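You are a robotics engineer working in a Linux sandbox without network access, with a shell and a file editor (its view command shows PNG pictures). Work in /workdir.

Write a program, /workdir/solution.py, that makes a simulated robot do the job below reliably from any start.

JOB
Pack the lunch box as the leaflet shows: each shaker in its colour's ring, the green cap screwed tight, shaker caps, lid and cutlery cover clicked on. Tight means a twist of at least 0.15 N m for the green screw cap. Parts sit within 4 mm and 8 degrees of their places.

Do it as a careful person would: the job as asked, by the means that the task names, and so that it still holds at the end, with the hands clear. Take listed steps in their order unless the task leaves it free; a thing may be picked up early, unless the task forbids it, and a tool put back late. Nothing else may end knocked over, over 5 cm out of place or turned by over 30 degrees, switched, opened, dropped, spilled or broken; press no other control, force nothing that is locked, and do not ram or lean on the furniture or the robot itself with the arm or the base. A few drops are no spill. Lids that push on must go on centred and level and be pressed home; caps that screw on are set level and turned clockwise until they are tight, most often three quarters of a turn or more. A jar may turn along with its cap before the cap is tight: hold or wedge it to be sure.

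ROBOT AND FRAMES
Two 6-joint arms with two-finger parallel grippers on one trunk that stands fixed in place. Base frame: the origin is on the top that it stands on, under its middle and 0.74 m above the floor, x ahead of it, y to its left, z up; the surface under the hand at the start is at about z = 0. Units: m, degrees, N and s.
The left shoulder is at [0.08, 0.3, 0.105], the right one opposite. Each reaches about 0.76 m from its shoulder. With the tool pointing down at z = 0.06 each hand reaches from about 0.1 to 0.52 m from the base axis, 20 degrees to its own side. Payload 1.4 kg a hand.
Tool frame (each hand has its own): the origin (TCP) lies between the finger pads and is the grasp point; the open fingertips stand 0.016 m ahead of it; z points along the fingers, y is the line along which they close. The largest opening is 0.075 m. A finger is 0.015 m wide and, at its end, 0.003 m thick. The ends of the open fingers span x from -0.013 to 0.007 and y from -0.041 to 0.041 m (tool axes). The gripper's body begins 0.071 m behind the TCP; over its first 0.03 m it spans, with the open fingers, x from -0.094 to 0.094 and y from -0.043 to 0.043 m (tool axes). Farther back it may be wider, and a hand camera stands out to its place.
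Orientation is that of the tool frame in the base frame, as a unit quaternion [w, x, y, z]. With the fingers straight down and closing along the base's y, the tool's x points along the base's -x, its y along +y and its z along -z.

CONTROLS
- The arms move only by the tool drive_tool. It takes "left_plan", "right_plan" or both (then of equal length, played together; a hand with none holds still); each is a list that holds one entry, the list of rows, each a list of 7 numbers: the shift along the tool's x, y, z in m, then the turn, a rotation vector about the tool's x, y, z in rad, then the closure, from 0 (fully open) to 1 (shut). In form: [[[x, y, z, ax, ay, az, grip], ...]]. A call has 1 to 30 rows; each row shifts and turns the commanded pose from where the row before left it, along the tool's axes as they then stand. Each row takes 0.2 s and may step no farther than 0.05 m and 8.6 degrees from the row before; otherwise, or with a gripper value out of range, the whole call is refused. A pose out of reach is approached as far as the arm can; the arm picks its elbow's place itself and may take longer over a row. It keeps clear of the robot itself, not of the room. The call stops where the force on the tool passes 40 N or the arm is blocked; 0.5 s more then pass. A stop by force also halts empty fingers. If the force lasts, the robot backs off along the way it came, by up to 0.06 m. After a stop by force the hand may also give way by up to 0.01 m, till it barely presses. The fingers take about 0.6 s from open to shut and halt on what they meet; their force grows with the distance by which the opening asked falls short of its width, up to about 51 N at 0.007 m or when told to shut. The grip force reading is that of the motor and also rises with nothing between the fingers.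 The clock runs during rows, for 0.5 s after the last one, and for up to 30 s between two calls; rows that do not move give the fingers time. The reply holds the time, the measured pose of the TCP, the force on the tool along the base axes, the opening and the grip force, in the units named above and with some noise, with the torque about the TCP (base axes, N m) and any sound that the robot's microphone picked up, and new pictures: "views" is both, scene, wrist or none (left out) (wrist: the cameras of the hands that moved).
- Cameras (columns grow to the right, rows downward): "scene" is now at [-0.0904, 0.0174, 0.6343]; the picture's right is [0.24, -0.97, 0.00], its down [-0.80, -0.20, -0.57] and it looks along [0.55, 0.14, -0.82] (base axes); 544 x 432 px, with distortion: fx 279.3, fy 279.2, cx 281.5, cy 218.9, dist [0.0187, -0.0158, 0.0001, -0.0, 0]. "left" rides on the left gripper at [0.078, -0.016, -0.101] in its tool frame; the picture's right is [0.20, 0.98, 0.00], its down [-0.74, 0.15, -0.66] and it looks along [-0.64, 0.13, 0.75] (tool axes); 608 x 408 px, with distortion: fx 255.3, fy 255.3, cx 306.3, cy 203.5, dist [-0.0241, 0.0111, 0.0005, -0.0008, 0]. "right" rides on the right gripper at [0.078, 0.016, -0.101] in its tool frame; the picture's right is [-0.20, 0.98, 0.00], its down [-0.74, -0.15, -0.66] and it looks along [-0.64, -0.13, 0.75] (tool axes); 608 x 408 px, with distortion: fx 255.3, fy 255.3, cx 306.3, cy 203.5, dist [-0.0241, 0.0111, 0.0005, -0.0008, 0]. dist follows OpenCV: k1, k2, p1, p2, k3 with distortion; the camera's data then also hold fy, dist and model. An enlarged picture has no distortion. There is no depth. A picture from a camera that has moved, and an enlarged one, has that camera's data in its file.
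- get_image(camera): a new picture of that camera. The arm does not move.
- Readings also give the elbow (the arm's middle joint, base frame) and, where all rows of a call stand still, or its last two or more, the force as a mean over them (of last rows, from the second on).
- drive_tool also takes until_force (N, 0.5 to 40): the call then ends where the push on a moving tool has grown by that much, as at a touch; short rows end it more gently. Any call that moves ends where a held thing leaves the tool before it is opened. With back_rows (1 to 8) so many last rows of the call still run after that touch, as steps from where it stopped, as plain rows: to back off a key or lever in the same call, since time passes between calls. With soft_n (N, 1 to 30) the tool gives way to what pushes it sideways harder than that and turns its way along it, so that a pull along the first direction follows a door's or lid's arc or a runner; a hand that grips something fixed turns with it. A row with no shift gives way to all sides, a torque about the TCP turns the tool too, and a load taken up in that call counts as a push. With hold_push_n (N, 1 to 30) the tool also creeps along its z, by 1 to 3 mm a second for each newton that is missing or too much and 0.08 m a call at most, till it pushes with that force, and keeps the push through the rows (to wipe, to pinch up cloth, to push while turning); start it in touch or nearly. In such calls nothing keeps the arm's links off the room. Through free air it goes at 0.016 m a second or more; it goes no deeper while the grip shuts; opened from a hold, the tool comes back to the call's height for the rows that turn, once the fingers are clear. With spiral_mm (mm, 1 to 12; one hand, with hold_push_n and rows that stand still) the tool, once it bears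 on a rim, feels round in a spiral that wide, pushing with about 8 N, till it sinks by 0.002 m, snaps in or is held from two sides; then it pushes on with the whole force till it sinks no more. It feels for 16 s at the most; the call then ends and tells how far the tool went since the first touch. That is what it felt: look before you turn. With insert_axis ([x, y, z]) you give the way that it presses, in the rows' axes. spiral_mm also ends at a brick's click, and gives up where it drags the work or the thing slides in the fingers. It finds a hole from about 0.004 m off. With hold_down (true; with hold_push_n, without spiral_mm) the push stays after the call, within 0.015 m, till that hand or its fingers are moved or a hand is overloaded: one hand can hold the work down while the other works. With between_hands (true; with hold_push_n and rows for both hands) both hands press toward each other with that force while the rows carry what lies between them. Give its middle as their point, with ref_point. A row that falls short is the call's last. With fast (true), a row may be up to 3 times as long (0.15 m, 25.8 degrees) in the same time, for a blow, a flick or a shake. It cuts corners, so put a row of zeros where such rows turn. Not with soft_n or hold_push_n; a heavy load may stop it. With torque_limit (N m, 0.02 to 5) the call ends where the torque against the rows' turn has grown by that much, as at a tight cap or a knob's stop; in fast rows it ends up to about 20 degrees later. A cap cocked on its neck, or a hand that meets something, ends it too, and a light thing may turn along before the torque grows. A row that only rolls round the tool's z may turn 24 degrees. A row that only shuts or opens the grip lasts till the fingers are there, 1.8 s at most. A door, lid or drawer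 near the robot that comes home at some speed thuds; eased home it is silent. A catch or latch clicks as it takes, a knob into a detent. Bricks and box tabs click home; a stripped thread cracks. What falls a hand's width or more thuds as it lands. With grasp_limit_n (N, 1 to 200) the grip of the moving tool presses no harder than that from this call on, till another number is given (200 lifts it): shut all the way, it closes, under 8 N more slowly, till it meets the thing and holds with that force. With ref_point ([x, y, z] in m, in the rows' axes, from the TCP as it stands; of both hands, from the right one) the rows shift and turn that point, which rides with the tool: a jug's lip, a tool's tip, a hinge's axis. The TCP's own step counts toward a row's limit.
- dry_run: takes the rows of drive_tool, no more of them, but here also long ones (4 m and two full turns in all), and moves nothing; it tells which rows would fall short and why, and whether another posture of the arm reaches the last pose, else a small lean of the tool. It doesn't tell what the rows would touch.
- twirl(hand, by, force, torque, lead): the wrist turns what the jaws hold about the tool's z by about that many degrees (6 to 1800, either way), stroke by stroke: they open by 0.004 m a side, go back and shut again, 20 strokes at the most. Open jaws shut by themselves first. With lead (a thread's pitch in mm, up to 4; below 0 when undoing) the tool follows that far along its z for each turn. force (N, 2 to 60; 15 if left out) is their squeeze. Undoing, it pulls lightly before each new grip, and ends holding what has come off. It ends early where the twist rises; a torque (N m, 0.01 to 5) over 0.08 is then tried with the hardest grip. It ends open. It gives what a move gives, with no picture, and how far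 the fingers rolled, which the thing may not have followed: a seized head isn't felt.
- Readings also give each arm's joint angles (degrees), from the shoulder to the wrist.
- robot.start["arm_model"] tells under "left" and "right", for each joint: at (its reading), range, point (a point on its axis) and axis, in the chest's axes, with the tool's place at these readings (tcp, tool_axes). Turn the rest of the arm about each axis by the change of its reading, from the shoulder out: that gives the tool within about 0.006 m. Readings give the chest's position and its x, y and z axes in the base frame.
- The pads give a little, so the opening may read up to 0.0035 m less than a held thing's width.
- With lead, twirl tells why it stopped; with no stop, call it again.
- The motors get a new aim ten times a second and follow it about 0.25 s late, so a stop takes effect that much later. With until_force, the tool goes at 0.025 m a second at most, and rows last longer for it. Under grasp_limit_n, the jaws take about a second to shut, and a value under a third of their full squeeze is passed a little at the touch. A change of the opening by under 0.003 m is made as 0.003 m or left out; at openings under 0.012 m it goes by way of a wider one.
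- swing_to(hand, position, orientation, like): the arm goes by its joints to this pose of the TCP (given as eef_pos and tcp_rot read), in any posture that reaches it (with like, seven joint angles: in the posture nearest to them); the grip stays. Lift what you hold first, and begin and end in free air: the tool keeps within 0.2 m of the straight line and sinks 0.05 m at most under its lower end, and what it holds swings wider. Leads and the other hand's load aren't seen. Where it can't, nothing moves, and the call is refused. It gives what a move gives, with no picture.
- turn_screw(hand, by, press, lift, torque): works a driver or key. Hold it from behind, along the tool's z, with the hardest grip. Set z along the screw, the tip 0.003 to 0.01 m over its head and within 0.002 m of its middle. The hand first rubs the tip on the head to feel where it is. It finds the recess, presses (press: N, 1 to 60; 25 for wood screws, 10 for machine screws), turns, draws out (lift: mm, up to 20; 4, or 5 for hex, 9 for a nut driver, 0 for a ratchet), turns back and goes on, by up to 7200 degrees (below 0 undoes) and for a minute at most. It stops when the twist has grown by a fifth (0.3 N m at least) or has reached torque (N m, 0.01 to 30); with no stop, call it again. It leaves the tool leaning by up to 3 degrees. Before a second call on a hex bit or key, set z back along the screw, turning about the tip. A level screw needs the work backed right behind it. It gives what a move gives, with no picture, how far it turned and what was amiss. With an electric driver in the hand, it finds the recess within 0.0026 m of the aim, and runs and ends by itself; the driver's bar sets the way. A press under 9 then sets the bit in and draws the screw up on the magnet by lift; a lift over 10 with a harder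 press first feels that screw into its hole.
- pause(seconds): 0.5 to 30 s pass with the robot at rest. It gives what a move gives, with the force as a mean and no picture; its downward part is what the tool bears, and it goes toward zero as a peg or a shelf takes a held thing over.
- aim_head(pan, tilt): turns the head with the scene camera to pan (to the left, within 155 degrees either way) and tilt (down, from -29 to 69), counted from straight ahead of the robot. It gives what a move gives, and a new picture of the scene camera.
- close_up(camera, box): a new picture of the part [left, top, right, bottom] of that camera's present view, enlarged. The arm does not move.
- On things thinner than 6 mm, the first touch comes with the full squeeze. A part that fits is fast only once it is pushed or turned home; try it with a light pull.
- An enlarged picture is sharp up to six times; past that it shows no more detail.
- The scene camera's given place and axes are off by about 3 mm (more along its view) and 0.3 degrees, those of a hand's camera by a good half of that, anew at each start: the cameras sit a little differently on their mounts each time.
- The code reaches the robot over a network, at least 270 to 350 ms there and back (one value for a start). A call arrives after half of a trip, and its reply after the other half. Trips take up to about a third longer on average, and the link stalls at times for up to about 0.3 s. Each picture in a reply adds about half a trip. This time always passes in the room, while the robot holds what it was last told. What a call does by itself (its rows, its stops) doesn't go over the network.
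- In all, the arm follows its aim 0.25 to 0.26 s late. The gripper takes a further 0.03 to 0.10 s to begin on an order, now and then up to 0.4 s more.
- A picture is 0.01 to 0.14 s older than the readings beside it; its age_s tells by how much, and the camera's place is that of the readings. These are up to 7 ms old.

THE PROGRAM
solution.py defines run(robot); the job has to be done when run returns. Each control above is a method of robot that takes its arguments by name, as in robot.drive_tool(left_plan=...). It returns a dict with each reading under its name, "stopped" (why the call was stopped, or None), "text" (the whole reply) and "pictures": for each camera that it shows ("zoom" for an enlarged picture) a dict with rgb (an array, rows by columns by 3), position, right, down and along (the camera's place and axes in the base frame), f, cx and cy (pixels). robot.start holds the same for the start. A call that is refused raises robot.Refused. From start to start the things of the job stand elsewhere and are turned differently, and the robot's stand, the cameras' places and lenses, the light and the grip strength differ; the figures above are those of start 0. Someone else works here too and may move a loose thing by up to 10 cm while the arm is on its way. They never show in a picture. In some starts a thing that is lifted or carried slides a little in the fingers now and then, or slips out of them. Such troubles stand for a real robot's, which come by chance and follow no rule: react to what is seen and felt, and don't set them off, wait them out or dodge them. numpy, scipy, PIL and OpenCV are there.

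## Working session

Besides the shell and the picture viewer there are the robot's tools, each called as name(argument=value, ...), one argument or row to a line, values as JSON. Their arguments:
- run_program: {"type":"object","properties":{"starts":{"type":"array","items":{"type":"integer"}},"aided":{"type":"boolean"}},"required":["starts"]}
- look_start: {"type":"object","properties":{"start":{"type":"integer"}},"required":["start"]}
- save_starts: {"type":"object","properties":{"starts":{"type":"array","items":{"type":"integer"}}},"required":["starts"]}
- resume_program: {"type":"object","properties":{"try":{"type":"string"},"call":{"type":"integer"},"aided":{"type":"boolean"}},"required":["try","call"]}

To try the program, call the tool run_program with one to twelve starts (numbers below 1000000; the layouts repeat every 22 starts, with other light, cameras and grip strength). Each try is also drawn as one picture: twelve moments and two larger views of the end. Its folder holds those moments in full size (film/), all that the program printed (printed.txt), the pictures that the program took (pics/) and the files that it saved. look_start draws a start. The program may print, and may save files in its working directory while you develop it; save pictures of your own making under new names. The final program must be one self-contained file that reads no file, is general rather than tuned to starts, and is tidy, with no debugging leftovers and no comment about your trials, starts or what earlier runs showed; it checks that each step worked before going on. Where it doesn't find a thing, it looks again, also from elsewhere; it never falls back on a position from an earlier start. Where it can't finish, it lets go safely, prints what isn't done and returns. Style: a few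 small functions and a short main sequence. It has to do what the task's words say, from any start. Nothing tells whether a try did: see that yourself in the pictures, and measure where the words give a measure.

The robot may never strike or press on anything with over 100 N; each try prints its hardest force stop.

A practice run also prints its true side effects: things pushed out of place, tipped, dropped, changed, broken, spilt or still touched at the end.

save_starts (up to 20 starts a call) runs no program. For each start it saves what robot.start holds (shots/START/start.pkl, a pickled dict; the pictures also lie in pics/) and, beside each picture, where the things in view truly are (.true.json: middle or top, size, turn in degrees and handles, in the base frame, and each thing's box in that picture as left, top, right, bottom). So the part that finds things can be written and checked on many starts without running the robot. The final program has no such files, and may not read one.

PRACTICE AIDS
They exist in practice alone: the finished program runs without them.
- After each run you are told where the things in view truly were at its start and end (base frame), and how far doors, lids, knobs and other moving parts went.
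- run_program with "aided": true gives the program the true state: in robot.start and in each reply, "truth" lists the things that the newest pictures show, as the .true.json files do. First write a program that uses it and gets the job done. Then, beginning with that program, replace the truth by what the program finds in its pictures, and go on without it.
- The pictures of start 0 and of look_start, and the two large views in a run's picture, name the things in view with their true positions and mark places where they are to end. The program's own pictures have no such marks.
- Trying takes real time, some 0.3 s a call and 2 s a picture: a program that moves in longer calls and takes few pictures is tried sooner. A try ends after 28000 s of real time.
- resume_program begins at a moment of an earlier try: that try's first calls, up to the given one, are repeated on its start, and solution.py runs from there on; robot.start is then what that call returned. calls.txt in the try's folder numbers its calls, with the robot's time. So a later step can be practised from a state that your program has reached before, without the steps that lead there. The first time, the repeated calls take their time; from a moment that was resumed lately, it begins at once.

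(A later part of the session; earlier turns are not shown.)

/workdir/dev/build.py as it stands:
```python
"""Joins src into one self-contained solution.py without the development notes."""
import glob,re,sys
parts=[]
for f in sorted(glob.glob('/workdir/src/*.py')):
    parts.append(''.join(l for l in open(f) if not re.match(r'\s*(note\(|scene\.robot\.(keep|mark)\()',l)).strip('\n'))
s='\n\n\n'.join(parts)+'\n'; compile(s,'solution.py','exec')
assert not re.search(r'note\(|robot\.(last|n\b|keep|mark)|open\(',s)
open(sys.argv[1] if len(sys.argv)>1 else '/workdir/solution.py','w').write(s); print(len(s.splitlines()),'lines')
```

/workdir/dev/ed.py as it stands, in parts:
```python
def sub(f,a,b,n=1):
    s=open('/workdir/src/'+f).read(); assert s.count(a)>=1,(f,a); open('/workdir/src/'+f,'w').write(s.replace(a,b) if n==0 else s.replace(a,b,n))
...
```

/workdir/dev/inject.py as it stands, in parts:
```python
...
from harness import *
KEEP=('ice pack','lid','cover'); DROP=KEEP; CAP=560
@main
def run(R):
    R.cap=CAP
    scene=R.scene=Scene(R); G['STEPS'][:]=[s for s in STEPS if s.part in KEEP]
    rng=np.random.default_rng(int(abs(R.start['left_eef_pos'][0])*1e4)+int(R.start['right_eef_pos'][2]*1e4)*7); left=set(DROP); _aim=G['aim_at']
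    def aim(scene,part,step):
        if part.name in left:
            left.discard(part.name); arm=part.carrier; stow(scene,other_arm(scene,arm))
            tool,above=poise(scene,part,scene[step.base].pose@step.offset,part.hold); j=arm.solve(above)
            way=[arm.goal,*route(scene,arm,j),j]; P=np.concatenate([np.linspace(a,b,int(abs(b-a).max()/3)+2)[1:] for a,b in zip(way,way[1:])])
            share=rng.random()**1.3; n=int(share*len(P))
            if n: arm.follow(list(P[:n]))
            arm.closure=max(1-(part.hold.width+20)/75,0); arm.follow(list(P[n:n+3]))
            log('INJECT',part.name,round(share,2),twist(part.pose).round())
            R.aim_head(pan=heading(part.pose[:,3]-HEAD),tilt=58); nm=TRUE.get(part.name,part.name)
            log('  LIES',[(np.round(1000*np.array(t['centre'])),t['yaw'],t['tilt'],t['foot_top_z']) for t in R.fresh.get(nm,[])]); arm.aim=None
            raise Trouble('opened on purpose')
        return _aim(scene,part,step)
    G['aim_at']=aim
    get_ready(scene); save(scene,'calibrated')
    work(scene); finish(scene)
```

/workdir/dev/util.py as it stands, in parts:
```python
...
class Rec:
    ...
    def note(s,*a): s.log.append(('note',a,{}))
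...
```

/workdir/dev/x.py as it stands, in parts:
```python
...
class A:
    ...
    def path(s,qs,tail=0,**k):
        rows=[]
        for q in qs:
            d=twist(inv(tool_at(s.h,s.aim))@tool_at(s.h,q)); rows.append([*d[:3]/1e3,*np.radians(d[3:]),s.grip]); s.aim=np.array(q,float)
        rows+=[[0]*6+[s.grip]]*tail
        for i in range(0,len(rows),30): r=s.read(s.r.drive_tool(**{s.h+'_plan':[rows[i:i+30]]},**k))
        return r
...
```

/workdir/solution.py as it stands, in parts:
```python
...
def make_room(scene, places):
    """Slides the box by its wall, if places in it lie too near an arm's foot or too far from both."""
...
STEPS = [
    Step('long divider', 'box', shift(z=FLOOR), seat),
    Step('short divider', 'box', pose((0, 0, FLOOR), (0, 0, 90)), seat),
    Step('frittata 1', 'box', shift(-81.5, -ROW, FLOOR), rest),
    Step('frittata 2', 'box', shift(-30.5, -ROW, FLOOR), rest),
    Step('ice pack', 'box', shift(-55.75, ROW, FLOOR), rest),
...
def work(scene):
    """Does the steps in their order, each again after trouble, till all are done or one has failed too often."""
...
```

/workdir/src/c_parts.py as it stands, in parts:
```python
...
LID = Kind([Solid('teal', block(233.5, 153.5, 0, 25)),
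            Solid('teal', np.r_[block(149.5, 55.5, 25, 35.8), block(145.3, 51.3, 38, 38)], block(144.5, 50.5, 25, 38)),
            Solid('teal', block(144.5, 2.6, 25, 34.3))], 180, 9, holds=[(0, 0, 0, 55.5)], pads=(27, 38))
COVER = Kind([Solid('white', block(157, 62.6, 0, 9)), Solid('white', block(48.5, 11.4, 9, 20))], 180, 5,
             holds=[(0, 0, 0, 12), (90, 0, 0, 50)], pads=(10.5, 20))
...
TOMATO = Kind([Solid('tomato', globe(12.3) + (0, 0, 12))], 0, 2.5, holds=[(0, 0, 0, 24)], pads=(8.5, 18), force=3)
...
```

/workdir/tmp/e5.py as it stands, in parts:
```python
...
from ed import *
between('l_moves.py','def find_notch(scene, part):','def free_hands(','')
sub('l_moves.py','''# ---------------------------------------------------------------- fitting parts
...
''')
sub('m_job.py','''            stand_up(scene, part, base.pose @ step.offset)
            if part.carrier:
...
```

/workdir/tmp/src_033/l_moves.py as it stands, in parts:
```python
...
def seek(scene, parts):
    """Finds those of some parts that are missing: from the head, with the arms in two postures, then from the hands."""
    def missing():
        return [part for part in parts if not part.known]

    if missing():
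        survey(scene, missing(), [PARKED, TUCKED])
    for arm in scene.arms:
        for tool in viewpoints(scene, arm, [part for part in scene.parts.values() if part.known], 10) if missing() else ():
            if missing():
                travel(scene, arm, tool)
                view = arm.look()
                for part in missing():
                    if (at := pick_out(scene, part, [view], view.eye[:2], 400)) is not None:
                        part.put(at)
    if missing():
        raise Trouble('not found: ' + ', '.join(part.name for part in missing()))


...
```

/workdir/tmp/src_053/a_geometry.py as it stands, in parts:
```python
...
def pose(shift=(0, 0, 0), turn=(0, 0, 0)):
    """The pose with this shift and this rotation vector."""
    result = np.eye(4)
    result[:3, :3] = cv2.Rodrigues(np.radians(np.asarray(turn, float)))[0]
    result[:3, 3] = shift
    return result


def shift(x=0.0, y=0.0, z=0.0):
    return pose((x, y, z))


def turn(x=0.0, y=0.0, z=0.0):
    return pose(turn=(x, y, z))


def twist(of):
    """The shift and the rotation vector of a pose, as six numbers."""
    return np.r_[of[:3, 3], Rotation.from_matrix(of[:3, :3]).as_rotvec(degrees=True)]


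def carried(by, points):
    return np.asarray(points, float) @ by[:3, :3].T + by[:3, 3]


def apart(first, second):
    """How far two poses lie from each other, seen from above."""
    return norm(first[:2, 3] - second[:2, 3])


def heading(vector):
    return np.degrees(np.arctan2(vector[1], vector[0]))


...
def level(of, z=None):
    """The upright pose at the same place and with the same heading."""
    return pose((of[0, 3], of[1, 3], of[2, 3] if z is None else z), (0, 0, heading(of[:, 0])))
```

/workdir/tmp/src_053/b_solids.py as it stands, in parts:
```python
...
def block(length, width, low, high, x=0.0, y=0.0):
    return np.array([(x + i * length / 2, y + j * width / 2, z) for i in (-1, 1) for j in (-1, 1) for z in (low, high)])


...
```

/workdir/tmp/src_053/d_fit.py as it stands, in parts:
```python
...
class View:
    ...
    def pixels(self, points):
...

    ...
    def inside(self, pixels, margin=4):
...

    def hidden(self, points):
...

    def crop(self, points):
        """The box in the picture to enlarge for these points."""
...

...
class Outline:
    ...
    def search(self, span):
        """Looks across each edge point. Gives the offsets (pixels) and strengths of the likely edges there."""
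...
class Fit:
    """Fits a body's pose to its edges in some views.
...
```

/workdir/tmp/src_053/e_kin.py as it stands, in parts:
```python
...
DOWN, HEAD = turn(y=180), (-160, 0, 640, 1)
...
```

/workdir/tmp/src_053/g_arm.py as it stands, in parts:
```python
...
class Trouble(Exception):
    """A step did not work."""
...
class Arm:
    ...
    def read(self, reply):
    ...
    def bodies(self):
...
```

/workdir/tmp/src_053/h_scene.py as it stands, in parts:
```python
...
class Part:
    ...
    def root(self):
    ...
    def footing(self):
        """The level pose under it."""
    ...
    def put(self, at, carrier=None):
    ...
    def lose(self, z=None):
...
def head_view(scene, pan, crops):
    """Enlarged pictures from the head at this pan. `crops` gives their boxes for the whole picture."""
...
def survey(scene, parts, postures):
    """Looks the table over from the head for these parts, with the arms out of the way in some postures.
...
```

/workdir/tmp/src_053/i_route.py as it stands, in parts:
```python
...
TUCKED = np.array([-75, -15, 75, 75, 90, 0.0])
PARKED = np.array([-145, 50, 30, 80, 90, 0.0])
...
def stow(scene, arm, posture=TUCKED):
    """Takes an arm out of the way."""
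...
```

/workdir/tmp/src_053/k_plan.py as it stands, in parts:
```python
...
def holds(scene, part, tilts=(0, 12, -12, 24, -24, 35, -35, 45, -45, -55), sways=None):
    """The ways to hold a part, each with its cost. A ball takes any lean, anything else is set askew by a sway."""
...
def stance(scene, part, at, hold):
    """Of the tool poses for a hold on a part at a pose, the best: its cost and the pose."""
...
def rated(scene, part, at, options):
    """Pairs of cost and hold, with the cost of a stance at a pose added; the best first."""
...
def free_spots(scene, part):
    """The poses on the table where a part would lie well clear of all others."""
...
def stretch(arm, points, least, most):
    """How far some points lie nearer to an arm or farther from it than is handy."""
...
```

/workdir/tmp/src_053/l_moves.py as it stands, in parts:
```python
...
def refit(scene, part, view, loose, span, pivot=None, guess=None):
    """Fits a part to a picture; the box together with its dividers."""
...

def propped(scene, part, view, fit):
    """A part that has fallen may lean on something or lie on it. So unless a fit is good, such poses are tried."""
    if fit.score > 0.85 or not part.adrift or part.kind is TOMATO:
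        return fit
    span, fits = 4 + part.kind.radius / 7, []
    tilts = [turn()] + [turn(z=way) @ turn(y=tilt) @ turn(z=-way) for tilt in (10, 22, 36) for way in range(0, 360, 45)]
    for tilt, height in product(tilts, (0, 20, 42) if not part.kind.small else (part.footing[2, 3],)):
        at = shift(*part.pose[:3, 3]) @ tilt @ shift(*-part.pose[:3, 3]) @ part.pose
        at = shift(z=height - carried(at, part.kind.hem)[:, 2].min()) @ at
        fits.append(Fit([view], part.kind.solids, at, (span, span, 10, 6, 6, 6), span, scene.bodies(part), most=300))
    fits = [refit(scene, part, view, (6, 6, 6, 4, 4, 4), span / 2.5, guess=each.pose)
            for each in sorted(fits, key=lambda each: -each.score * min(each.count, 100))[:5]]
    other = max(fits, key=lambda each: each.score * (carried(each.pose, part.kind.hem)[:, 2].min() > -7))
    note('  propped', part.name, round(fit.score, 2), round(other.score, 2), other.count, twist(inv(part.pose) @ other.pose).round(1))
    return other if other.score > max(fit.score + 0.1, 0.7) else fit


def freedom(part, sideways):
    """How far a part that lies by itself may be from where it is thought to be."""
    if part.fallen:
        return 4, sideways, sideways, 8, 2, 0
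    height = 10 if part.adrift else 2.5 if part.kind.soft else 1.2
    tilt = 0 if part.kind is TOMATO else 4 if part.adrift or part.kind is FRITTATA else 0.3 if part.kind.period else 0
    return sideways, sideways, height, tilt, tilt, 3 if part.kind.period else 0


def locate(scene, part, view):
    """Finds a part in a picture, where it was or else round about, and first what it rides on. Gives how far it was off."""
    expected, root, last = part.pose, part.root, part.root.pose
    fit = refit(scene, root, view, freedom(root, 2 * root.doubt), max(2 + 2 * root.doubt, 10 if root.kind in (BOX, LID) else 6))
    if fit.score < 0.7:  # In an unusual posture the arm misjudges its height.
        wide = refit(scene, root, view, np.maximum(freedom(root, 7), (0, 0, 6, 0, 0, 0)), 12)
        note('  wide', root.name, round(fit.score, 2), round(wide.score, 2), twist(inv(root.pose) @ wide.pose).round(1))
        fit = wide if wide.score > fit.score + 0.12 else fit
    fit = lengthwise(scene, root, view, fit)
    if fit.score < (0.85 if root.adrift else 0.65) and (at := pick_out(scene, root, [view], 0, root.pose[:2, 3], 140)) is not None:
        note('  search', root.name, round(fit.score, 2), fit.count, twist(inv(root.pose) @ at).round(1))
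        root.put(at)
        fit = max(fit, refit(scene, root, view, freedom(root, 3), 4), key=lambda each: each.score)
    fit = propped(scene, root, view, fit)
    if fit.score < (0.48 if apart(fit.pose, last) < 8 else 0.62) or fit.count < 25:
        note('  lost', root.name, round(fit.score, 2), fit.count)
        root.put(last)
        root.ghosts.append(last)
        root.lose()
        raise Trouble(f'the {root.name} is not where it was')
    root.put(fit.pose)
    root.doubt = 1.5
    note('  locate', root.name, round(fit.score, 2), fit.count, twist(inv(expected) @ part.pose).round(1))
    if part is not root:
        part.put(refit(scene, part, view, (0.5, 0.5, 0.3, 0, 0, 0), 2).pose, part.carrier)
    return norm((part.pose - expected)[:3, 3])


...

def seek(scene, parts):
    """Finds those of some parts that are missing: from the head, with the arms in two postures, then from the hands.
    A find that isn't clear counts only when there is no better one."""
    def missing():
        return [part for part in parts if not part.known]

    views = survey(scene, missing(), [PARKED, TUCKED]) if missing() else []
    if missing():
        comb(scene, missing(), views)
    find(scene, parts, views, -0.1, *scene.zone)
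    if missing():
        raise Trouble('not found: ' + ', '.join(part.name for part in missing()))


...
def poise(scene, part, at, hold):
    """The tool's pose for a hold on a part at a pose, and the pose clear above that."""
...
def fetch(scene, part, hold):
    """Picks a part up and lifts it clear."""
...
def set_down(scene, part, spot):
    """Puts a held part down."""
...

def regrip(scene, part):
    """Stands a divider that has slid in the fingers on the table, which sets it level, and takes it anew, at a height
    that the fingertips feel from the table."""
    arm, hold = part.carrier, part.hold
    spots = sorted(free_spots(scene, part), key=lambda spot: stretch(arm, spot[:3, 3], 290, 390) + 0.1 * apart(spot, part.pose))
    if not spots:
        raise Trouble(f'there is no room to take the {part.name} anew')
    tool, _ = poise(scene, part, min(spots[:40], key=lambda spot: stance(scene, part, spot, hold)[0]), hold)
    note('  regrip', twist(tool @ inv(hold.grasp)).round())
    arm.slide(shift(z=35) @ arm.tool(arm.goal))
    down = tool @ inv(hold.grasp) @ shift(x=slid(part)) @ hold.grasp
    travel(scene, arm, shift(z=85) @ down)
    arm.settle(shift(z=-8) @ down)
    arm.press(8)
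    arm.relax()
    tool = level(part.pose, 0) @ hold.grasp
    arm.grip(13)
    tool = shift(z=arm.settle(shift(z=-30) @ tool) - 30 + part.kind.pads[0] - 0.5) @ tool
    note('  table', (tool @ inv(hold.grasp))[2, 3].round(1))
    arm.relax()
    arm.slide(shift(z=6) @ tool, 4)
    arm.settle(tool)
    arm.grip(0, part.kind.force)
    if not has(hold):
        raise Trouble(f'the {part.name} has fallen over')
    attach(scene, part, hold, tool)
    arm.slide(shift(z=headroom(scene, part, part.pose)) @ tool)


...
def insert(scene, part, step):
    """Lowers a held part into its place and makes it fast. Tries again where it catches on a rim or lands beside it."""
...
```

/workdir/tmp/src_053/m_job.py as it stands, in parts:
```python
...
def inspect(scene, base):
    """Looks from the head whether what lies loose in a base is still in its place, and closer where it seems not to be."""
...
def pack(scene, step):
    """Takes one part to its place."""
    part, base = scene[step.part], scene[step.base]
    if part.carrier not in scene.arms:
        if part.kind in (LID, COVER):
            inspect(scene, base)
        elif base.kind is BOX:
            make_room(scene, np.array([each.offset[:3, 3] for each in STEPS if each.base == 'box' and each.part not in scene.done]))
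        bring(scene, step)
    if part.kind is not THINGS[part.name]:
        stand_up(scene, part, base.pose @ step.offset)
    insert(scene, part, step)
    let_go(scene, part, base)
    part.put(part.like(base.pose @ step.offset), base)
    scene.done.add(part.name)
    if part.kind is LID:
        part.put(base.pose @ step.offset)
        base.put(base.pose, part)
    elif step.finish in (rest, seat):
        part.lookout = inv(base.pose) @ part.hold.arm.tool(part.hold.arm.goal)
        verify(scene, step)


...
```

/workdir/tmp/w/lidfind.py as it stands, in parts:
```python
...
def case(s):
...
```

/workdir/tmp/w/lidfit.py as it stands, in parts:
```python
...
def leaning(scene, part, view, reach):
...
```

View /workdir/tmp/a.png

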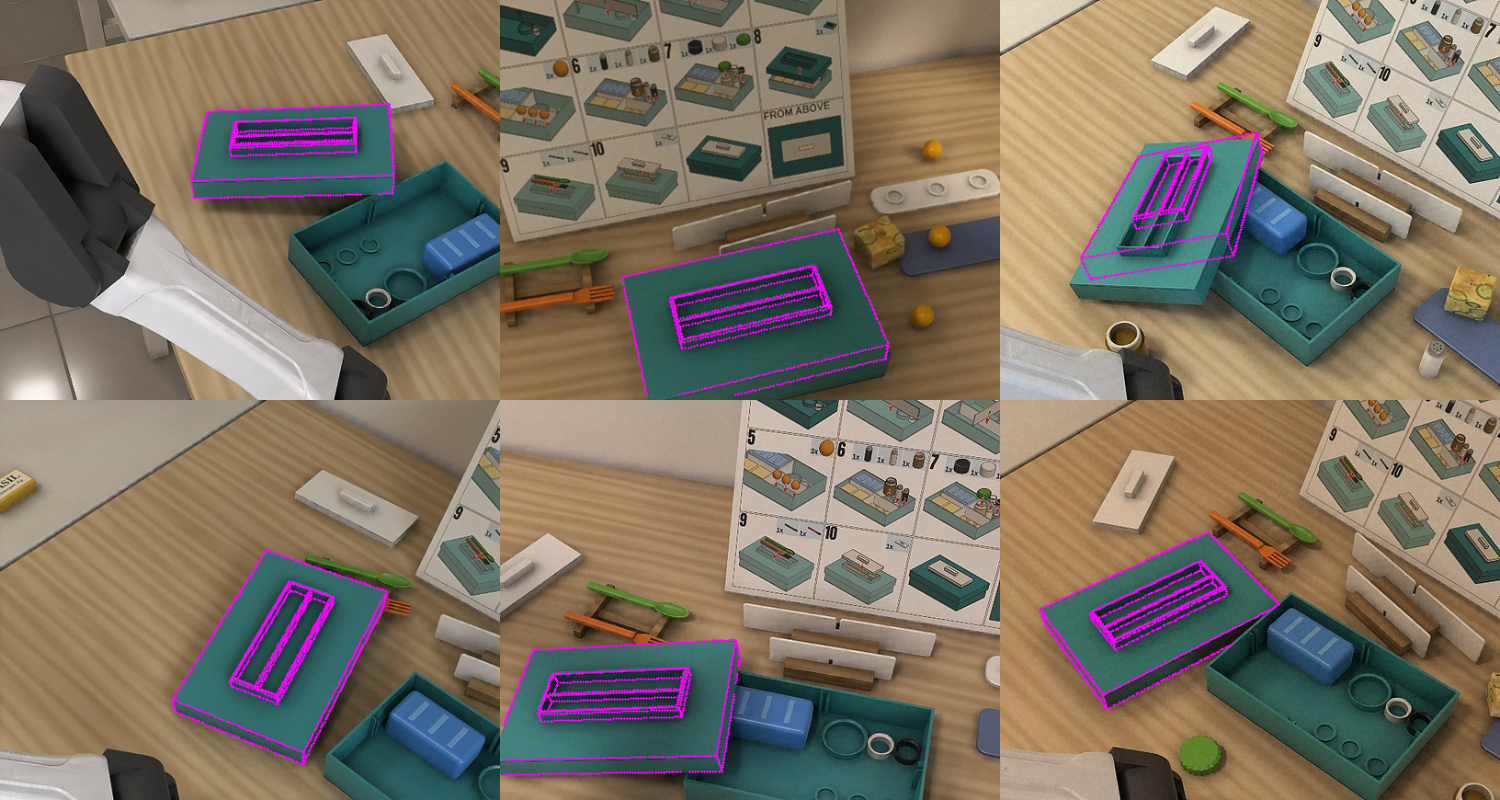

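```bash
cd /workdir; grep -n -A3 "^def apart\|    def crop" src/*.py | cut -c1-170; python3 - <<'E'
import sys,re; sys.path.insert(0,'dev')
from ed import *
p='src/l_moves.py'; s=open(p).read()
a=s.index('def propped('); b=s.index('def freedom(')
s=s[:a]+'''def leaning(scene, part, view, guesses):
    """The best fit of a part that leans on something or lies on it, near one of some poses."""
    span, fits = 4 + part.kind.radius / 7, []
    tilts = [turn()] + [turn(z=way) @ turn(y=tilt) @ turn(z=-way) for tilt in (10, 22, 36) for way in range(0, 360, 45)]
    heights = [part.footing[2, 3]] if part.kind.small else [0, 20, 42] + [64] * (part.kind is COVER)
    for guess, tilt, height in product(guesses, tilts, heights):
        at = shift(*guess[:3, 3]) @ tilt @ shift(*-guess[:3, 3]) @ guess
        at = shift(z=height - carried(at, part.kind.hem)[:, 2].min()) @ at
        fits.append(Fit([view], part.kind.solids, at, (span, span, 10, 6, 6, 6), span, scene.bodies(part), most=250))
    fits = [refit(scene, part, view, (6, 6, 6, 4, 4, 4), span / 2.5, guess=each.pose)
            for each in sorted(fits, key=lambda each: -each.score * min(each.count, 100))[:6]]
    return max(fits, key=lambda each: each.score * (carried(each.pose, part.kind.hem)[:, 2].min() > -9))


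def propped(scene, part, view, fit):
    """A part that has fallen need not lie level. So unless a fit is good, leaning poses are tried."""
    if fit.score > 0.85 or not part.adrift or part.kind is TOMATO:
        return fit
    other = leaning(scene, part, view, [part.pose])
    note('  propped', part.name, round(fit.score, 2), round(other.score, 2), other.count, twist(inv(part.pose) @ other.pose).round(1))
    return other if other.score > max(fit.score + 0.1, 0.78) else fit


'''+s[b:]
open(p,'w').write(s)
sub('l_moves.py',"""        root.lose()
        raise Trouble(f'the {root.name} is not""","""        root.lose()
        root.adrift = scene['box'].root is not root  # The box is never lifted.
        raise Trouble(f'the {root.name} is not""")
sub('l_moves.py','''def seek(scene, parts):''','''def fallen_at(scene, part, view):
    """Where a picture shows a flat part near the place where it was lost, be it on top of something; or None."""
    likely = [at for _, at, _ in search([view], part.kind, 20, part.pose[:2, 3], 150)]
    seeds = [at for k, at in enumerate(likely) if all(apart(at, other) > 30 for other in likely[:k])]
    for seed in [part.pose, *seeds[:3]]:
        around = [seed @ turn(z=way) @ shift(x=35) @ turn(z=-way) for way in range(0, 360, 60)]
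        fit = leaning(scene, part, view, [seed, *around])
        note('  fallen', part.name, round(fit.score, 2), fit.count, twist(inv(part.pose) @ fit.pose).round(1))
        if fit.score > 0.84 and fit.count > 150:
            return fit.pose


def look_after(scene, part):
    """Looks from the head where a flat part may have fallen, with the arms in one posture and then in another."""
    area = carried(part.pose, block(2 * part.kind.radius + 130, 2 * part.kind.radius + 130, 0, 60))
    for posture in (PARKED, TUCKED):
        for arm in scene.arms:
            stow(scene, arm, posture)
        view, = head_view(scene, heading(part.pose[:, 3] - HEAD), lambda whole: [whole.crop(area)])
        if (at := fallen_at(scene, part, view)) is not None:
            return part.put(at)


def seek(scene, parts):''')
sub('l_moves.py','''    views = survey(scene, missing(), [PARKED, TUCKED]) if missing() else []
''','''    for part in missing():
        if part.adrift and part.kind in (LID, COVER):
            look_after(scene, part)
    views = survey(scene, missing(), [PARKED, TUCKED]) if missing() else []
''')
sub('l_moves.py','''def regrip(scene, part):''','''def handy_spot(scene, part):
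    """A free pose on the table that suits the hold on a part."""
    def awkward(spot):
        return stretch(part.carrier, spot[:3, 3], 290, 390) + 0.1 * apart(spot, part.pose)

    spots = sorted(free_spots(scene, part), key=awkward)
    if not spots:
        raise Trouble(f'there is no room to put the {part.name} down')
    return min(spots[:40], key=lambda spot: stance(scene, part, spot, part.hold)[0])


def clear_off(scene, part):
    """Takes a part that has fallen onto the box back to the table."""
    for _, hold in rated(scene, part, part.steady, holds(scene, part))[:1]:
        fetch(scene, part, hold)
        set_down(scene, part, handy_spot(scene, part))


def regrip(scene, part):''')
sub('l_moves.py','''    spots = sorted(free_spots(scene, part), key=lambda spot: stretch(arm, spot[:3, 3], 290, 390) + 0.1 * apart(spot, part.pose))
    if not spots:
        raise Trouble(f'there is no room to take the {part.name} anew')
    tool, _ = poise(scene, part, min(spots[:40], key=lambda spot: stance(scene, part, spot, hold)[0]), hold)
''','''    tool, _ = poise(scene, part, handy_spot(scene, part), hold)
''')
sub('m_job.py','''        if part.kind in (LID, COVER):
            inspect(scene, base)
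''','''        if part.kind in (LID, COVER):
            if part.pose[2, 3] > 8 and apart(part.pose, base.pose) < 130:
                clear_off(scene, part)
            inspect(scene, base)
''')
E
cd tmp/w; cat > lidfit2.py <<'E'
from lidfind import *
import sys
G['refit']=G['__dict__'] if 0 else __import__('harness')._refit; G['note']=lambda *a: LOGS.append(a)
rng=np.random.default_rng(1)
for s in map(int,sys.argv[1:]):
    scene,lid,views=case(s)
    def seen(v):
        P=lid.hem; return (v.inside(v.pixels(P))&~v.hidden(P)).mean()
    v=max(views,key=seen); p0=lid.pose
    for far,ang in ((0,0),(80,25),(80,-25)):
        lid.offset=p0@turn(z=rng.uniform(0,360)); h=heading(lid.offset[:,0])-heading(p0[:,0]); lid.offset=lid.offset@shift(x=far)@turn(z=ang-h)
        LOGS=[]; t=time.time(); at=fallen_at(scene,lid,v)
        print(s,far,'%.0fs'%(time.time()-t),[float(l[2]) for l in LOGS],None if at is None else twist(inv(p0)@at).round(),flush=True)
E
(OMP_NUM_THREADS=1 timeout 560 python3 lidfit2.py 3 4 21 & OMP_NUM_THREADS=1 timeout 560 python3 lidfit2.py 7 8 17; wait) 2>&1 | sort | cut -c1-150
```

```text
src/a_geometry.py:46:def apart(first, second):
src/a_geometry.py-47-    """How far two poses lie from each other, seen from above."""
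src/a_geometry.py-48-    return norm(first[:2, 3] - second[:2, 3])
src/a_geometry.py-49-
--
src/d_fit.py:80:    def crop(self, points):
src/d_fit.py-81-        """The box in the picture to enlarge for these points."""
src/d_fit.py-82-        pixels = np.clip(self.pixels(points), 0, self.size)
src/d_fit.py-83-        half = self.size * np.clip((np.ptp(pixels, axis=0) + 24) / self.size, 1 / 6, 1).max() / 2
17 0 9s [0.93] [-40.  21.   5.   0.  -0.  12.]
17 80 16s [0.55, 0.94] [ -40.   22.    5.   -0.    0. -168.]
17 80 9s [0.93] [-40.  22.   4.   0.  -0.  12.]
21 0 38s [0.51, 0.5, 0.45, 0.95] [-24.  37.  24. -16.   3. -21.]
21 80 38s [0.36, 0.5, 0.57, 0.45] None
21 80 38s [0.63, 0.5, 0.57, 0.45] None
3 0 9s [0.95] [-24.  17.  16.  -8.  -6.  -5.]
3 80 18s [0.26, 0.95] [-24.  18.  15.  -8.  13. 175.]
3 80 29s [0.38, 0.5, 0.95] [-24.  18.  15.  -8.  13. 175.]
4 0 12s [0.94] [ 9.  3. 39.  0.  2. -0.]
4 80 23s [0.37, 0.94] [ 9.  2. 39.  0.  2. -0.]
4 80 24s [0.5, 0.94] [ 9.  2. 39.  0.  2. -0.]
7 0 9s [0.94] [ 1. 24. 12.  1. -5. 17.]
7 80 18s [0.22, 0.94] [ 1. 24. 12.  1. -5. 17.]
7 80 19s [0.46, 0.94] [ 1. 24. 12.  1. -5. 17.]
8 0 9s [0.97] [-48.  -4.  21.  -3. -10.   1.]
8 80 19s [0.3, 0.97] [ -48.   -5.   22.   16.   -5. -178.]
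8 80 20s [0.24, 0.97] [ -48.   -5.   22.   16.   -5. -178.]
```

```bash
cd /workdir; python3 - <<'E'
s=open('dev/inject.py').read()
s=s.replace("KEEP=('ice pack','lid','cover'); DROP=KEEP; CAP=560","KEEP=('lid','cover'); DROP=KEEP; CAP=480; PLACES=np.array([s.offset[:3,3] for s in STEPS if s.base=='box'])")
s=s.replace("share=rng.random()**1.3","share=0.35+0.65*rng.random()")
s=s.replace("    work(scene); finish","    with suppress(Trouble): make_room(scene,PLACES)\n    work(scene); finish")
open('dev/inject.py','w').write(s)
E
python3 dev/build.py tmp/b.py; cp dev/inject.py solution.py
```

```text
2378 lines
```

run_program(
  starts=[3,4,21,12,1,9,15,20],
  aided=true,
)

```text
start 3: the program ran to its end; ended at 1171 s after 480 calls; force stops 0; side effects: none; picture: runs/055_start3/film.png
truly, at the start (base frame, m): lunch box middle [0.219, 0.464, 0.021], turned -167.0 degrees; long divider middle [0.471, 0.482, 0.024], turned -107.0 degrees; short divider middle [0.428, 0.495, 0.024], turned -107.0 degrees; ice pack middle [0.284, 0.17, 0.018], turned -4.0 degrees; frittata square middle [0.312, 0.263, 0.015], turned -162.0 degrees; frittata square middle [0.408, 0.111, 0.015], turned 111.0 degrees; orange tomato middle [0.62, 0.237, 0.012], turned 167.0 degrees; orange tomato middle [0.394, 0.047, 0.012], turned 168.0 degrees; orange tomato middle [0.26, 0.099, 0.012], turned -144.0 degrees; dressing pot middle [0.171, 0.191, 0.022], turned 12.0 degrees; salt shaker middle [0.337, 0.332, 0.022], turned -86.0 degrees; pepper shaker middle [0.593, 0.096, 0.022], turned -176.0 degrees; travel fork middle [0.44, 0.699, 0.016], turned -74.0 degrees; travel spoon middle [0.491, 0.714, 0.016], turned -74.0 degrees; green screw cap middle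 [0.165, 0.274, 0.008], turned 176.0 degrees; white shaker cap middle [0.193, 0.044, 0.006], turned 159.0 degrees
truly, at the end (base frame, m): lunch box middle [0.223, 0.485, 0.021], turned 164.0 degrees; long divider middle [0.471, 0.482, 0.024], turned -107.0 degrees; short divider middle [0.428, 0.495, 0.024], turned -107.0 degrees; ice pack middle [0.284, 0.17, 0.018], turned -4.0 degrees; frittata square middle [0.312, 0.263, 0.015], turned -162.0 degrees; frittata square middle [0.408, 0.111, 0.015], turned 111.0 degrees; orange tomato middle [0.62, 0.237, 0.012], turned 167.0 degrees; orange tomato middle [0.394, 0.047, 0.012], turned 168.0 degrees; orange tomato middle [0.26, 0.099, 0.012], turned -144.0 degrees; dressing pot middle [0.171, 0.191, 0.022], turned 12.0 degrees; salt shaker middle [0.337, 0.332, 0.022], turned -86.0 degrees; pepper shaker middle [0.593, 0.096, 0.022], turned -176.0 degrees; travel fork middle [0.44, 0.699, 0.016], turned -74.0 degrees; travel spoon middle [0.491, 0.714, 0.016], turned -74.0 degrees; green screw cap middle [0.165, 0.274, 0.008], turned 176.0 degrees; white shaker cap middle [0.193, 0.044, 0.006], turned 159.0 degrees
es.py", line 349, in take
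    arm.relax()
    ~~~~~~~~~^^
  File "/workdir/src/g_arm.py", line 184, in relax
    self.follow([self.goal])
    ~~~~~~~~~~~^^^^^^^^^^^^^
  File "/workdir/src/g_arm.py", line 131, in follow
    self.command(aims)
    ~~~~~~~~~~~~^^^^^^
  File "/workdir/src/g_arm.py", line 104, in command
    reply = self.robot.drive_tool(**{self.hand + '_plan': [rows[first:first + 30]]}, grasp_limit_n=self.squeeze)
  File "/workdir/dev/harness.py", line 26, in f
    if s.n>s.cap: raise KeyboardInterrupt('cap')
                  ^^^^^^^^^^^^^^^^^^^^^^^^^^^^^^
KeyboardInterrupt: cap

calls 481 t 1170.7 cpu 71 MB 286

start 4: the program ran to its end; ended at 777 s after 313 calls; force stops 0; side effects: none; picture: runs/055_start4/film.png
truly, at the start (base frame, m): lunch box middle [0.323, -0.131, 0.021], turned -89.0 degrees; long divider middle [0.481, -0.174, 0.024], turned -83.0 degrees; short divider middle [0.437, -0.179, 0.024], turned -83.0 degrees; ice pack middle [0.291, -0.365, 0.018], turned -176.0 degrees; frittata square middle [0.414, -0.292, 0.019], turned 11.0 degrees; frittata square middle [0.343, -0.516, 0.015], turned -14.0 degrees; orange tomato middle [0.406, -0.363, 0.018], turned 130.0 degrees; orange tomato middle [0.309, -0.305, 0.012], turned -150.0 degrees; orange tomato middle [0.55, -0.412, 0.012], turned 149.0 degrees; dressing pot middle [0.104, -0.026, 0.022], turned 83.0 degrees; salt shaker middle [0.082, -0.518, 0.022], turned -61.0 degrees; pepper shaker middle [0.246, -0.465, 0.022], turned 57.0 degrees; travel fork middle [0.421, 0.079, 0.016], turned -92.0 degrees; travel spoon middle [0.474, 0.077, 0.016], turned -92.0 degrees; green screw cap middle [0.146, -0.41, 0.008], turned -77.0 degrees; white shaker cap middle [0.528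, -0.525, 0.006], turned -170.0 degrees
truly, at the end (base frame, m): lunch box middle [0.323, -0.131, 0.021], turned -89.0 degrees; long divider middle [0.481, -0.174, 0.024], turned -83.0 degrees; short divider middle [0.437, -0.179, 0.024], turned -83.0 degrees; ice pack middle [0.291, -0.365, 0.018], turned -176.0 degrees; frittata square middle [0.414, -0.292, 0.019], turned 11.0 degrees; frittata square middle [0.343, -0.516, 0.015], turned -14.0 degrees; orange tomato middle [0.406, -0.363, 0.018], turned 130.0 degrees; orange tomato middle [0.309, -0.305, 0.012], turned -150.0 degrees; orange tomato middle [0.55, -0.412, 0.012], turned 149.0 degrees; dressing pot middle [0.104, -0.026, 0.022], turned 83.0 degrees; salt shaker middle [0.082, -0.518, 0.022], turned -61.0 degrees; travel fork middle [0.421, 0.079, 0.016], turned -92.0 degrees; travel spoon middle [0.474, 0.077, 0.016], turned -92.0 degrees; white shaker cap middle [0.528, -0.525, 0.006], turned -170.0 degrees; black shaker cap middle [0.132, -0.22, 0.006], turned -168.0 degrees; lunch box lid middle [0.323, -0.131, 0.054], turned 91.0 degrees
calls 313 t 776.9 cpu 45 MB 285

start 21: the program ran to its end; ended at 1026 s after 406 calls; force stops 0; side effects: none; picture: runs/055_start21/film.png
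truly, at the start (base frame, m): lunch box middle [0.305, 0.381, 0.021], turned -93.0 degrees; long divider middle [0.475, 0.369, 0.024], turned -86.0 degrees; short divider middle [0.432, 0.366, 0.024], turned -86.0 degrees; ice pack middle [0.152, 0.161, 0.018], turned 49.0 degrees; frittata square middle [0.241, 0.104, 0.015], turned -106.0 degrees; frittata square middle [0.406, 0.194, 0.021], turned 110.0 degrees; orange tomato middle [0.297, 0.097, 0.012], turned 109.0 degrees; orange tomato middle [0.323, 0.039, 0.012], turned -83.0 degrees; orange tomato middle [0.573, 0.091, 0.012], turned -64.0 degrees; dressing pot middle [0.111, 0.417, 0.022], turned 144.0 degrees; salt shaker middle [0.309, 0.176, 0.022], turned -22.0 degrees; pepper shaker middle [0.084, 0.046, 0.022], turned -99.0 degrees; travel fork middle [0.435, 0.576, 0.016], turned -89.0 degrees; travel spoon middle [0.488, 0.577, 0.016], turned -89.0 degrees; green screw cap middle [0.258, -0.008, 0.008], turned 0.0 degrees; white shaker cap middle [0.518, -0.057, 0.006], turned -59.0 degrees
truly, at the end (base frame, m): lunch box middle [0.305, 0.381, 0.021], turned -93.0 degrees; long divider middle [0.475, 0.369, 0.024], turned -86.0 degrees; short divider middle [0.432, 0.366, 0.024], turned -86.0 degrees; ice pack middle [0.152, 0.161, 0.018], turned 49.0 degrees; frittata square middle [0.241, 0.104, 0.015], turned -106.0 degrees; frittata square middle [0.406, 0.194, 0.021], turned 110.0 degrees; orange tomato middle [0.297, 0.097, 0.012], turned 109.0 degrees; orange tomato middle [0.323, 0.039, 0.012], turned -83.0 degrees; orange tomato middle [0.573, 0.091, 0.012], turned -64.0 degrees; dressing pot middle [0.111, 0.417, 0.022], turned 144.0 degrees; salt shaker middle [0.309, 0.176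, 0.022], turned -22.0 degrees; pepper shaker middle [0.084, 0.046, 0.022], turned -99.0 degrees; travel fork middle [0.435, 0.576, 0.016], turned -89.0 degrees; travel spoon middle [0.488, 0.577, 0.016], turned -89.0 degrees; green screw cap middle [0.258, -0.008, 0.008], turned 0.0 degrees; white shaker cap middle [0.518, -0.057, 0.006], turned -59.0 degrees
calls 406 t 1025.7 cpu 49 MB 512

start 12: the program ran to its end; ended at 742 s after 300 calls; force stops 0; side effects: none; picture: runs/055_start12/film.png
truly, at the start (base frame, m): lunch box middle [0.242, 0.378, 0.021], turned -9.0 degrees; long divider middle [0.485, 0.383, 0.024], turned -99.0 degrees; short divider middle [0.442, 0.39, 0.024], turned -99.0 degrees; ice pack middle [0.217, -0.005, 0.018], turned -33.0 degrees; frittata square middle [0.221, 0.226, 0.015], turned -58.0 degrees; frittata square middle [0.356, 0.072, 0.019], turned -67.0 degrees; orange tomato middle [0.364, -0.004, 0.012], turned -135.0 degrees; orange tomato middle [0.612, 0.098, 0.012], turned 14.0 degrees; orange tomato middle [0.493, 0.15, 0.018], turned 133.0 degrees; dressing pot middle [0.364, 0.237, 0.022], turned 143.0 degrees; salt shaker middle [0.158, 0.138, 0.022], turned 127.0 degrees; pepper shaker middle [0.278, 0.117, 0.022], turned -14.0 degrees; travel fork middle [0.438, 0.587, 0.016], turned -73.0 degrees; travel spoon middle [0.489, 0.602, 0.016], turned -73.0 degrees; green screw cap middle [0.521, -0.003, 0.008], turned -158.0 degrees; white shaker cap middle [0.432, 0.273, 0.006], turned -43.0 degrees
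truly, at the end (base frame, m): lunch box middle [0.254, 0.425, 0.021], turned -39.0 degrees; long divider middle [0.485, 0.383, 0.024], turned -99.0 degrees; short divider middle [0.442, 0.39, 0.024], turned -99.0 degrees; ice pack middle [0.217, -0.005, 0.018], turned -33.0 degrees; frittata square middle [0.221, 0.226, 0.015], turned -58.0 degrees; frittata square middle [0.356, 0.072, 0.019], turned -67.0 degrees; orange tomato middle [0.364, -0.004, 0.012], turned -135.0 degrees; orange tomato middle [0.612, 0.098, 0.012], turned 14.0 degrees; orange tomato middle [0.493, 0.15, 0.018], turned 133.0 degrees; dressing pot middle [0.364, 0.237, 0.022], turned 143.0 degrees; salt shaker middle [0.158, 0.138, 0.022], turned 127.0 degrees; pepper shaker middle [0.278, 0.117, 0.022], turned -14.0 degrees; travel fork middle [0.438, 0.587, 0.016], turned -73.0 degrees; travel spoon middle [0.489, 0.602, 0.016], turned -73.0 degrees; green screw cap middle [0.521, -0.003, 0.008], turned -158.0 degrees; white shaker cap middle [0.432, 0.273, 0.006], turned -43.0 degrees
calls 300 t 741.5 cpu 41 MB 269

start 1: the program ran to its end; ended at 857 s after 347 calls; force stops 0; side effects: none; picture: runs/055_start1/film.png
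truly, at the start (base frame, m): lunch box middle [0.306, 0.266, 0.021], turned -87.0 degrees; long divider middle [0.487, 0.261, 0.024], turned -100.0 degrees; short divider middle [0.443, 0.268, 0.024], turned -100.0 degrees; ice pack middle [0.302, -0.003, 0.018], turned -110.0 degrees; frittata square middle [0.251, 0.101, 0.015], turned 41.0 degrees; frittata square middle [0.355, -0.144, 0.015], turned -114.0 degrees; orange tomato middle [0.418, 0.142, 0.012], turned -32.0 degrees; orange tomato middle [0.484, 0.101, 0.018], turned -19.0 degrees; orange tomato middle [0.375, -0.027, 0.018], turned -167.0 degrees; dressing pot middle [0.086, 0.125, 0.022], turned 34.0 degrees; salt shaker middle [0.285, -0.127, 0.022], turned 106.0 degrees; pepper shaker middle [0.183, 0.112, 0.022], turned -82.0 degrees; travel fork middle [0.411, 0.468, 0.016], turned -91.0 degrees; travel spoon middle [0.464, 0.467, 0.016], turned -91.0 degrees; green screw cap middle [0.135, -0.139, 0.008], turned 99.0 degrees; white shaker cap middle [0.539, -0.104, 0.006], turned -162.0 degrees
truly, at the end (base frame, m): lunch box middle [0.255, 0.289, 0.021], turned -86.0 degrees; long divider middle [0.487, 0.261, 0.024], turned -100.0 degrees; short divider middle [0.443, 0.268, 0.024], turned -100.0 degrees; ice pack middle [0.302, -0.003, 0.018], turned -110.0 degrees; frittata square middle [0.251, 0.101, 0.015], turned 41.0 degrees; frittata square middle [0.355, -0.144, 0.015], turned -114.0 degrees; orange tomato middle [0.418, 0.142, 0.012], turned -32.0 degrees; orange tomato middle [0.484, 0.101, 0.018], turned -19.0 degrees; orange tomato middle [0.375, -0.027, 0.018], turned -167.0 degrees; dressing pot middle [0.086, 0.125, 0.022], turned 34.0 degrees; salt shaker middle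 [0.285, -0.127, 0.022], turned 106.0 degrees; pepper shaker middle [0.183, 0.112, 0.022], turned -82.0 degrees; travel fork middle [0.419, 0.464, 0.016], turned -93.0 degrees; travel spoon middle [0.464, 0.467, 0.016], turned -91.0 degrees; green screw cap middle [0.135, -0.139, 0.008], turned 99.0 degrees; white shaker cap middle [0.539, -0.104, 0.006], turned -162.0 degrees
calls 347 t 856.8 cpu 45 MB 283

start 9: the program ran to its end; ended at 1266 s after 480 calls; force stops 0; side effects: none; picture: runs/055_start9/film.png
truly, at the start (base frame, m): lunch box middle [0.302, 0.268, 0.021], turned -90.0 degrees; long divider middle [0.459, 0.253, 0.024], turned -94.0 degrees; short divider middle [0.415, 0.256, 0.024], turned -94.0 degrees; ice pack middle [0.126, -0.133, 0.018], turned 95.0 degrees; frittata square middle [0.306, -0.04, 0.015], turned 69.0 degrees; frittata square middle [0.389, -0.046, 0.021], turned -124.0 degrees; orange tomato middle [0.475, 0.117, 0.012], turned 4.0 degrees; orange tomato middle [0.244, 0.095, 0.012], turned 142.0 degrees; orange tomato middle [0.278, -0.147, 0.012], turned -122.0 degrees; dressing pot middle [0.149, 0.156, 0.022], turned -137.0 degrees; salt shaker middle [0.092, 0.092, 0.022], turned -87.0 degrees; pepper shaker middle [0.619, 0.02, 0.022], turned -162.0 degrees; travel fork middle [0.401, 0.498, 0.016], turned -68.0 degrees; travel spoon middle [0.45, 0.517, 0.016], turned -68.0 degrees; green screw cap middle [0.326, 0.059, 0.008], turned 21.0 degrees; white shaker cap middle [0.1, -0.023, 0.006], turned -53.0 degrees
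truly, at the end (base frame, m): lunch box middle [0.3, 0.265, 0.021], turned -90.0 degrees; long divider middle [0.457, 0.254, 0.024], turned -94.0 degrees; short divider middle [0.412, 0.249, 0.024], turned -94.0 degrees; ice pack middle [0.126, -0.133, 0.018], turned 95.0 degrees; frittata square middle [0.306, -0.04, 0.015], turned 69.0 degrees; frittata square middle [0.389, -0.046, 0.021], turned -124.0 degrees; orange tomato middle [0.475, 0.117, 0.012], turned 4.0 degrees; orange tomato middle [0.244, 0.095, 0.012], turned 142.0 degrees; orange tomato middle [0.278, -0.147, 0.012], turned -122.0 degrees; dressing pot middle [0.149, 0.156, 0.022], turned -137.0 degrees; salt shaker middle [0.092, 0.092, 0.022], turned -87.0 degrees; pepper shaker middle [0.619, 0.02, 0.022], turned -162.0 degrees; travel fork middle [0.414, 0.504, 0.016], turned -49.0 degrees; travel spoon middle [0.462, 0.531, 0.011], turned -46.0 degrees; green screw cap middle [0.326, 0.059, 0.008], turned 21.0 degrees; white shaker cap middle [0.1, -0.023, 0.006], turned -53.0 degrees
dir/src/l_moves.py", line 286, in approach
    off = locate(scene, part, look_at(scene, arm, part, above))
                              ~~~~~~~^^^^^^^^^^^^^^^^^^^^^^^^^
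  File "/workdir/src/l_moves.py", line 181, in look_at
    view = arm.look()
  File "/workdir/src/g_arm.py", line 197, in look
    view = View(self.robot.get_image(camera=self.hand)['pictures'][self.hand])
                ~~~~~~~~~~~~~~~~~~~~^^^^^^^^^^^^^^^^^^
  File "/workdir/dev/harness.py", line 26, in f
    if s.n>s.cap: raise KeyboardInterrupt('cap')
                  ^^^^^^^^^^^^^^^^^^^^^^^^^^^^^^
KeyboardInterrupt: cap

calls 481 t 1265.5 cpu 101 MB 288

start 15: the program ran to its end; ended at 821 s after 345 calls; force stops 0; side effects: none; picture: runs/055_start15/film.png
truly, at the start (base frame, m): lunch box middle [0.298, 0.319, 0.021], turned -82.0 degrees; long divider middle [0.491, 0.242, 0.024], turned -93.0 degrees; short divider middle [0.447, 0.245, 0.024], turned -93.0 degrees; ice pack middle [0.32, 0.004, 0.018], turned -75.0 degrees; frittata square middle [0.603, -0.12, 0.015], turned 100.0 degrees; frittata square middle [0.567, -0.044, 0.015], turned 22.0 degrees; orange tomato middle [0.353, -0.137, 0.012], turned 180.0 degrees; orange tomato middle [0.376, -0.091, 0.012], turned -96.0 degrees; orange tomato middle [0.312, -0.087, 0.012], turned 95.0 degrees; dressing pot middle [0.222, -0.022, 0.022], turned 72.0 degrees; salt shaker middle [0.213, 0.159, 0.022], turned 77.0 degrees; pepper shaker middle [0.297, 0.143, 0.022], turned -42.0 degrees; travel fork middle [0.368, 0.538, 0.016], turned -95.0 degrees; travel spoon middle [0.421, 0.534, 0.016], turned -95.0 degrees; green screw cap middle [0.139, 0.146, 0.008], turned 147.0 degrees; white shaker cap middle [0.188, -0.11, 0.006], turned 150.0 degrees
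truly, at the end (base frame, m): lunch box middle [0.298, 0.319, 0.021], turned -81.0 degrees; long divider middle [0.491, 0.242, 0.024], turned -93.0 degrees; short divider middle [0.447, 0.245, 0.024], turned -93.0 degrees; ice pack middle [0.32, 0.004, 0.018], turned -75.0 degrees; frittata square middle [0.603, -0.12, 0.015], turned 100.0 degrees; frittata square middle [0.567, -0.044, 0.015], turned 22.0 degrees; orange tomato middle [0.353, -0.137, 0.012], turned 180.0 degrees; orange tomato middle [0.376, -0.091, 0.012], turned -96.0 degrees; orange tomato middle [0.312, -0.087, 0.012], turned 95.0 degrees; dressing pot middle [0.222, -0.022, 0.022], turned 72.0 degrees; salt shaker middle [0.213, 0.159, 0.022], turned 77.0 degrees; pepper shaker middle [0.297, 0.143, 0.022], turned -42.0 degrees; travel fork middle [0.368, 0.538, 0.016], turned -95.0 degrees; travel spoon middle [0.421, 0.534, 0.016], turned -95.0 degrees; green screw cap middle [0.139, 0.146, 0.008], turned 147.0 degrees; white shaker cap middle [0.188, -0.11, 0.006], turned 150.0 degrees
calls 345 t 820.7 cpu 45 MB 283

start 20: the program ran to its end; ended at 871 s after 368 calls; force stops 0; side effects: none; picture: runs/055_start20/film.png
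truly, at the start (base frame, m): lunch box middle [0.253, 0.581, 0.021], turned -160.0 degrees; long divider middle [0.485, 0.44, 0.024], turned -94.0 degrees; short divider middle [0.441, 0.443, 0.024], turned -94.0 degrees; ice pack middle [0.291, 0.218, 0.018], turned 177.0 degrees; frittata square middle [0.569, 0.203, 0.015], turned -160.0 degrees; frittata square middle [0.157, 0.219, 0.015], turned -65.0 degrees; orange tomato middle [0.329, 0.375, 0.012], turned -101.0 degrees; orange tomato middle [0.509, 0.138, 0.018], turned 83.0 degrees; orange tomato middle [0.398, 0.05, 0.012], turned -51.0 degrees; dressing pot middle [0.288, 0.093, 0.022], turned 121.0 degrees; salt shaker middle [0.096, 0.421, 0.022], turned -27.0 degrees; pepper shaker middle [0.384, 0.326, 0.022], turned -154.0 degrees; travel fork middle [0.426, 0.695, 0.016], turned -97.0 degrees; travel spoon middle [0.479, 0.689, 0.016], turned -97.0 degrees; green screw cap middle [0.564, 0.089, 0.008], turned 98.0 degrees; white shaker cap middle [0.163, 0.442, 0.006], turned 108.0 degrees
truly, at the end (base frame, m): lunch box middle [0.253, 0.581, 0.021], turned -160.0 degrees; long divider middle [0.485, 0.44, 0.024], turned -94.0 degrees; short divider middle [0.441, 0.443, 0.024], turned -94.0 degrees; ice pack middle [0.291, 0.218, 0.018], turned 177.0 degrees; frittata square middle [0.569, 0.203, 0.015], turned -160.0 degrees; frittata square middle [0.157, 0.219, 0.015], turned -65.0 degrees; orange tomato middle [0.329, 0.375, 0.012], turned -101.0 degrees; orange tomato middle [0.509, 0.138, 0.018], turned 83.0 degrees; orange tomato middle [0.398, 0.05, 0.012], turned -51.0 degrees; dressing pot middle [0.288, 0.093, 0.022], turned 121.0 degrees; salt shaker middle [0.096, 0.421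, 0.022], turned -27.0 degrees; pepper shaker middle [0.384, 0.326, 0.022], turned -154.0 degrees; travel fork middle [0.426, 0.695, 0.016], turned -97.0 degrees; travel spoon middle [0.479, 0.689, 0.016], turned -97.0 degrees; green screw cap middle [0.564, 0.089, 0.008], turned 98.0 degrees; white shaker cap middle [0.163, 0.442, 0.006], turned 108.0 degrees
calls 368 t 871.0 cpu 75 MB 319
```

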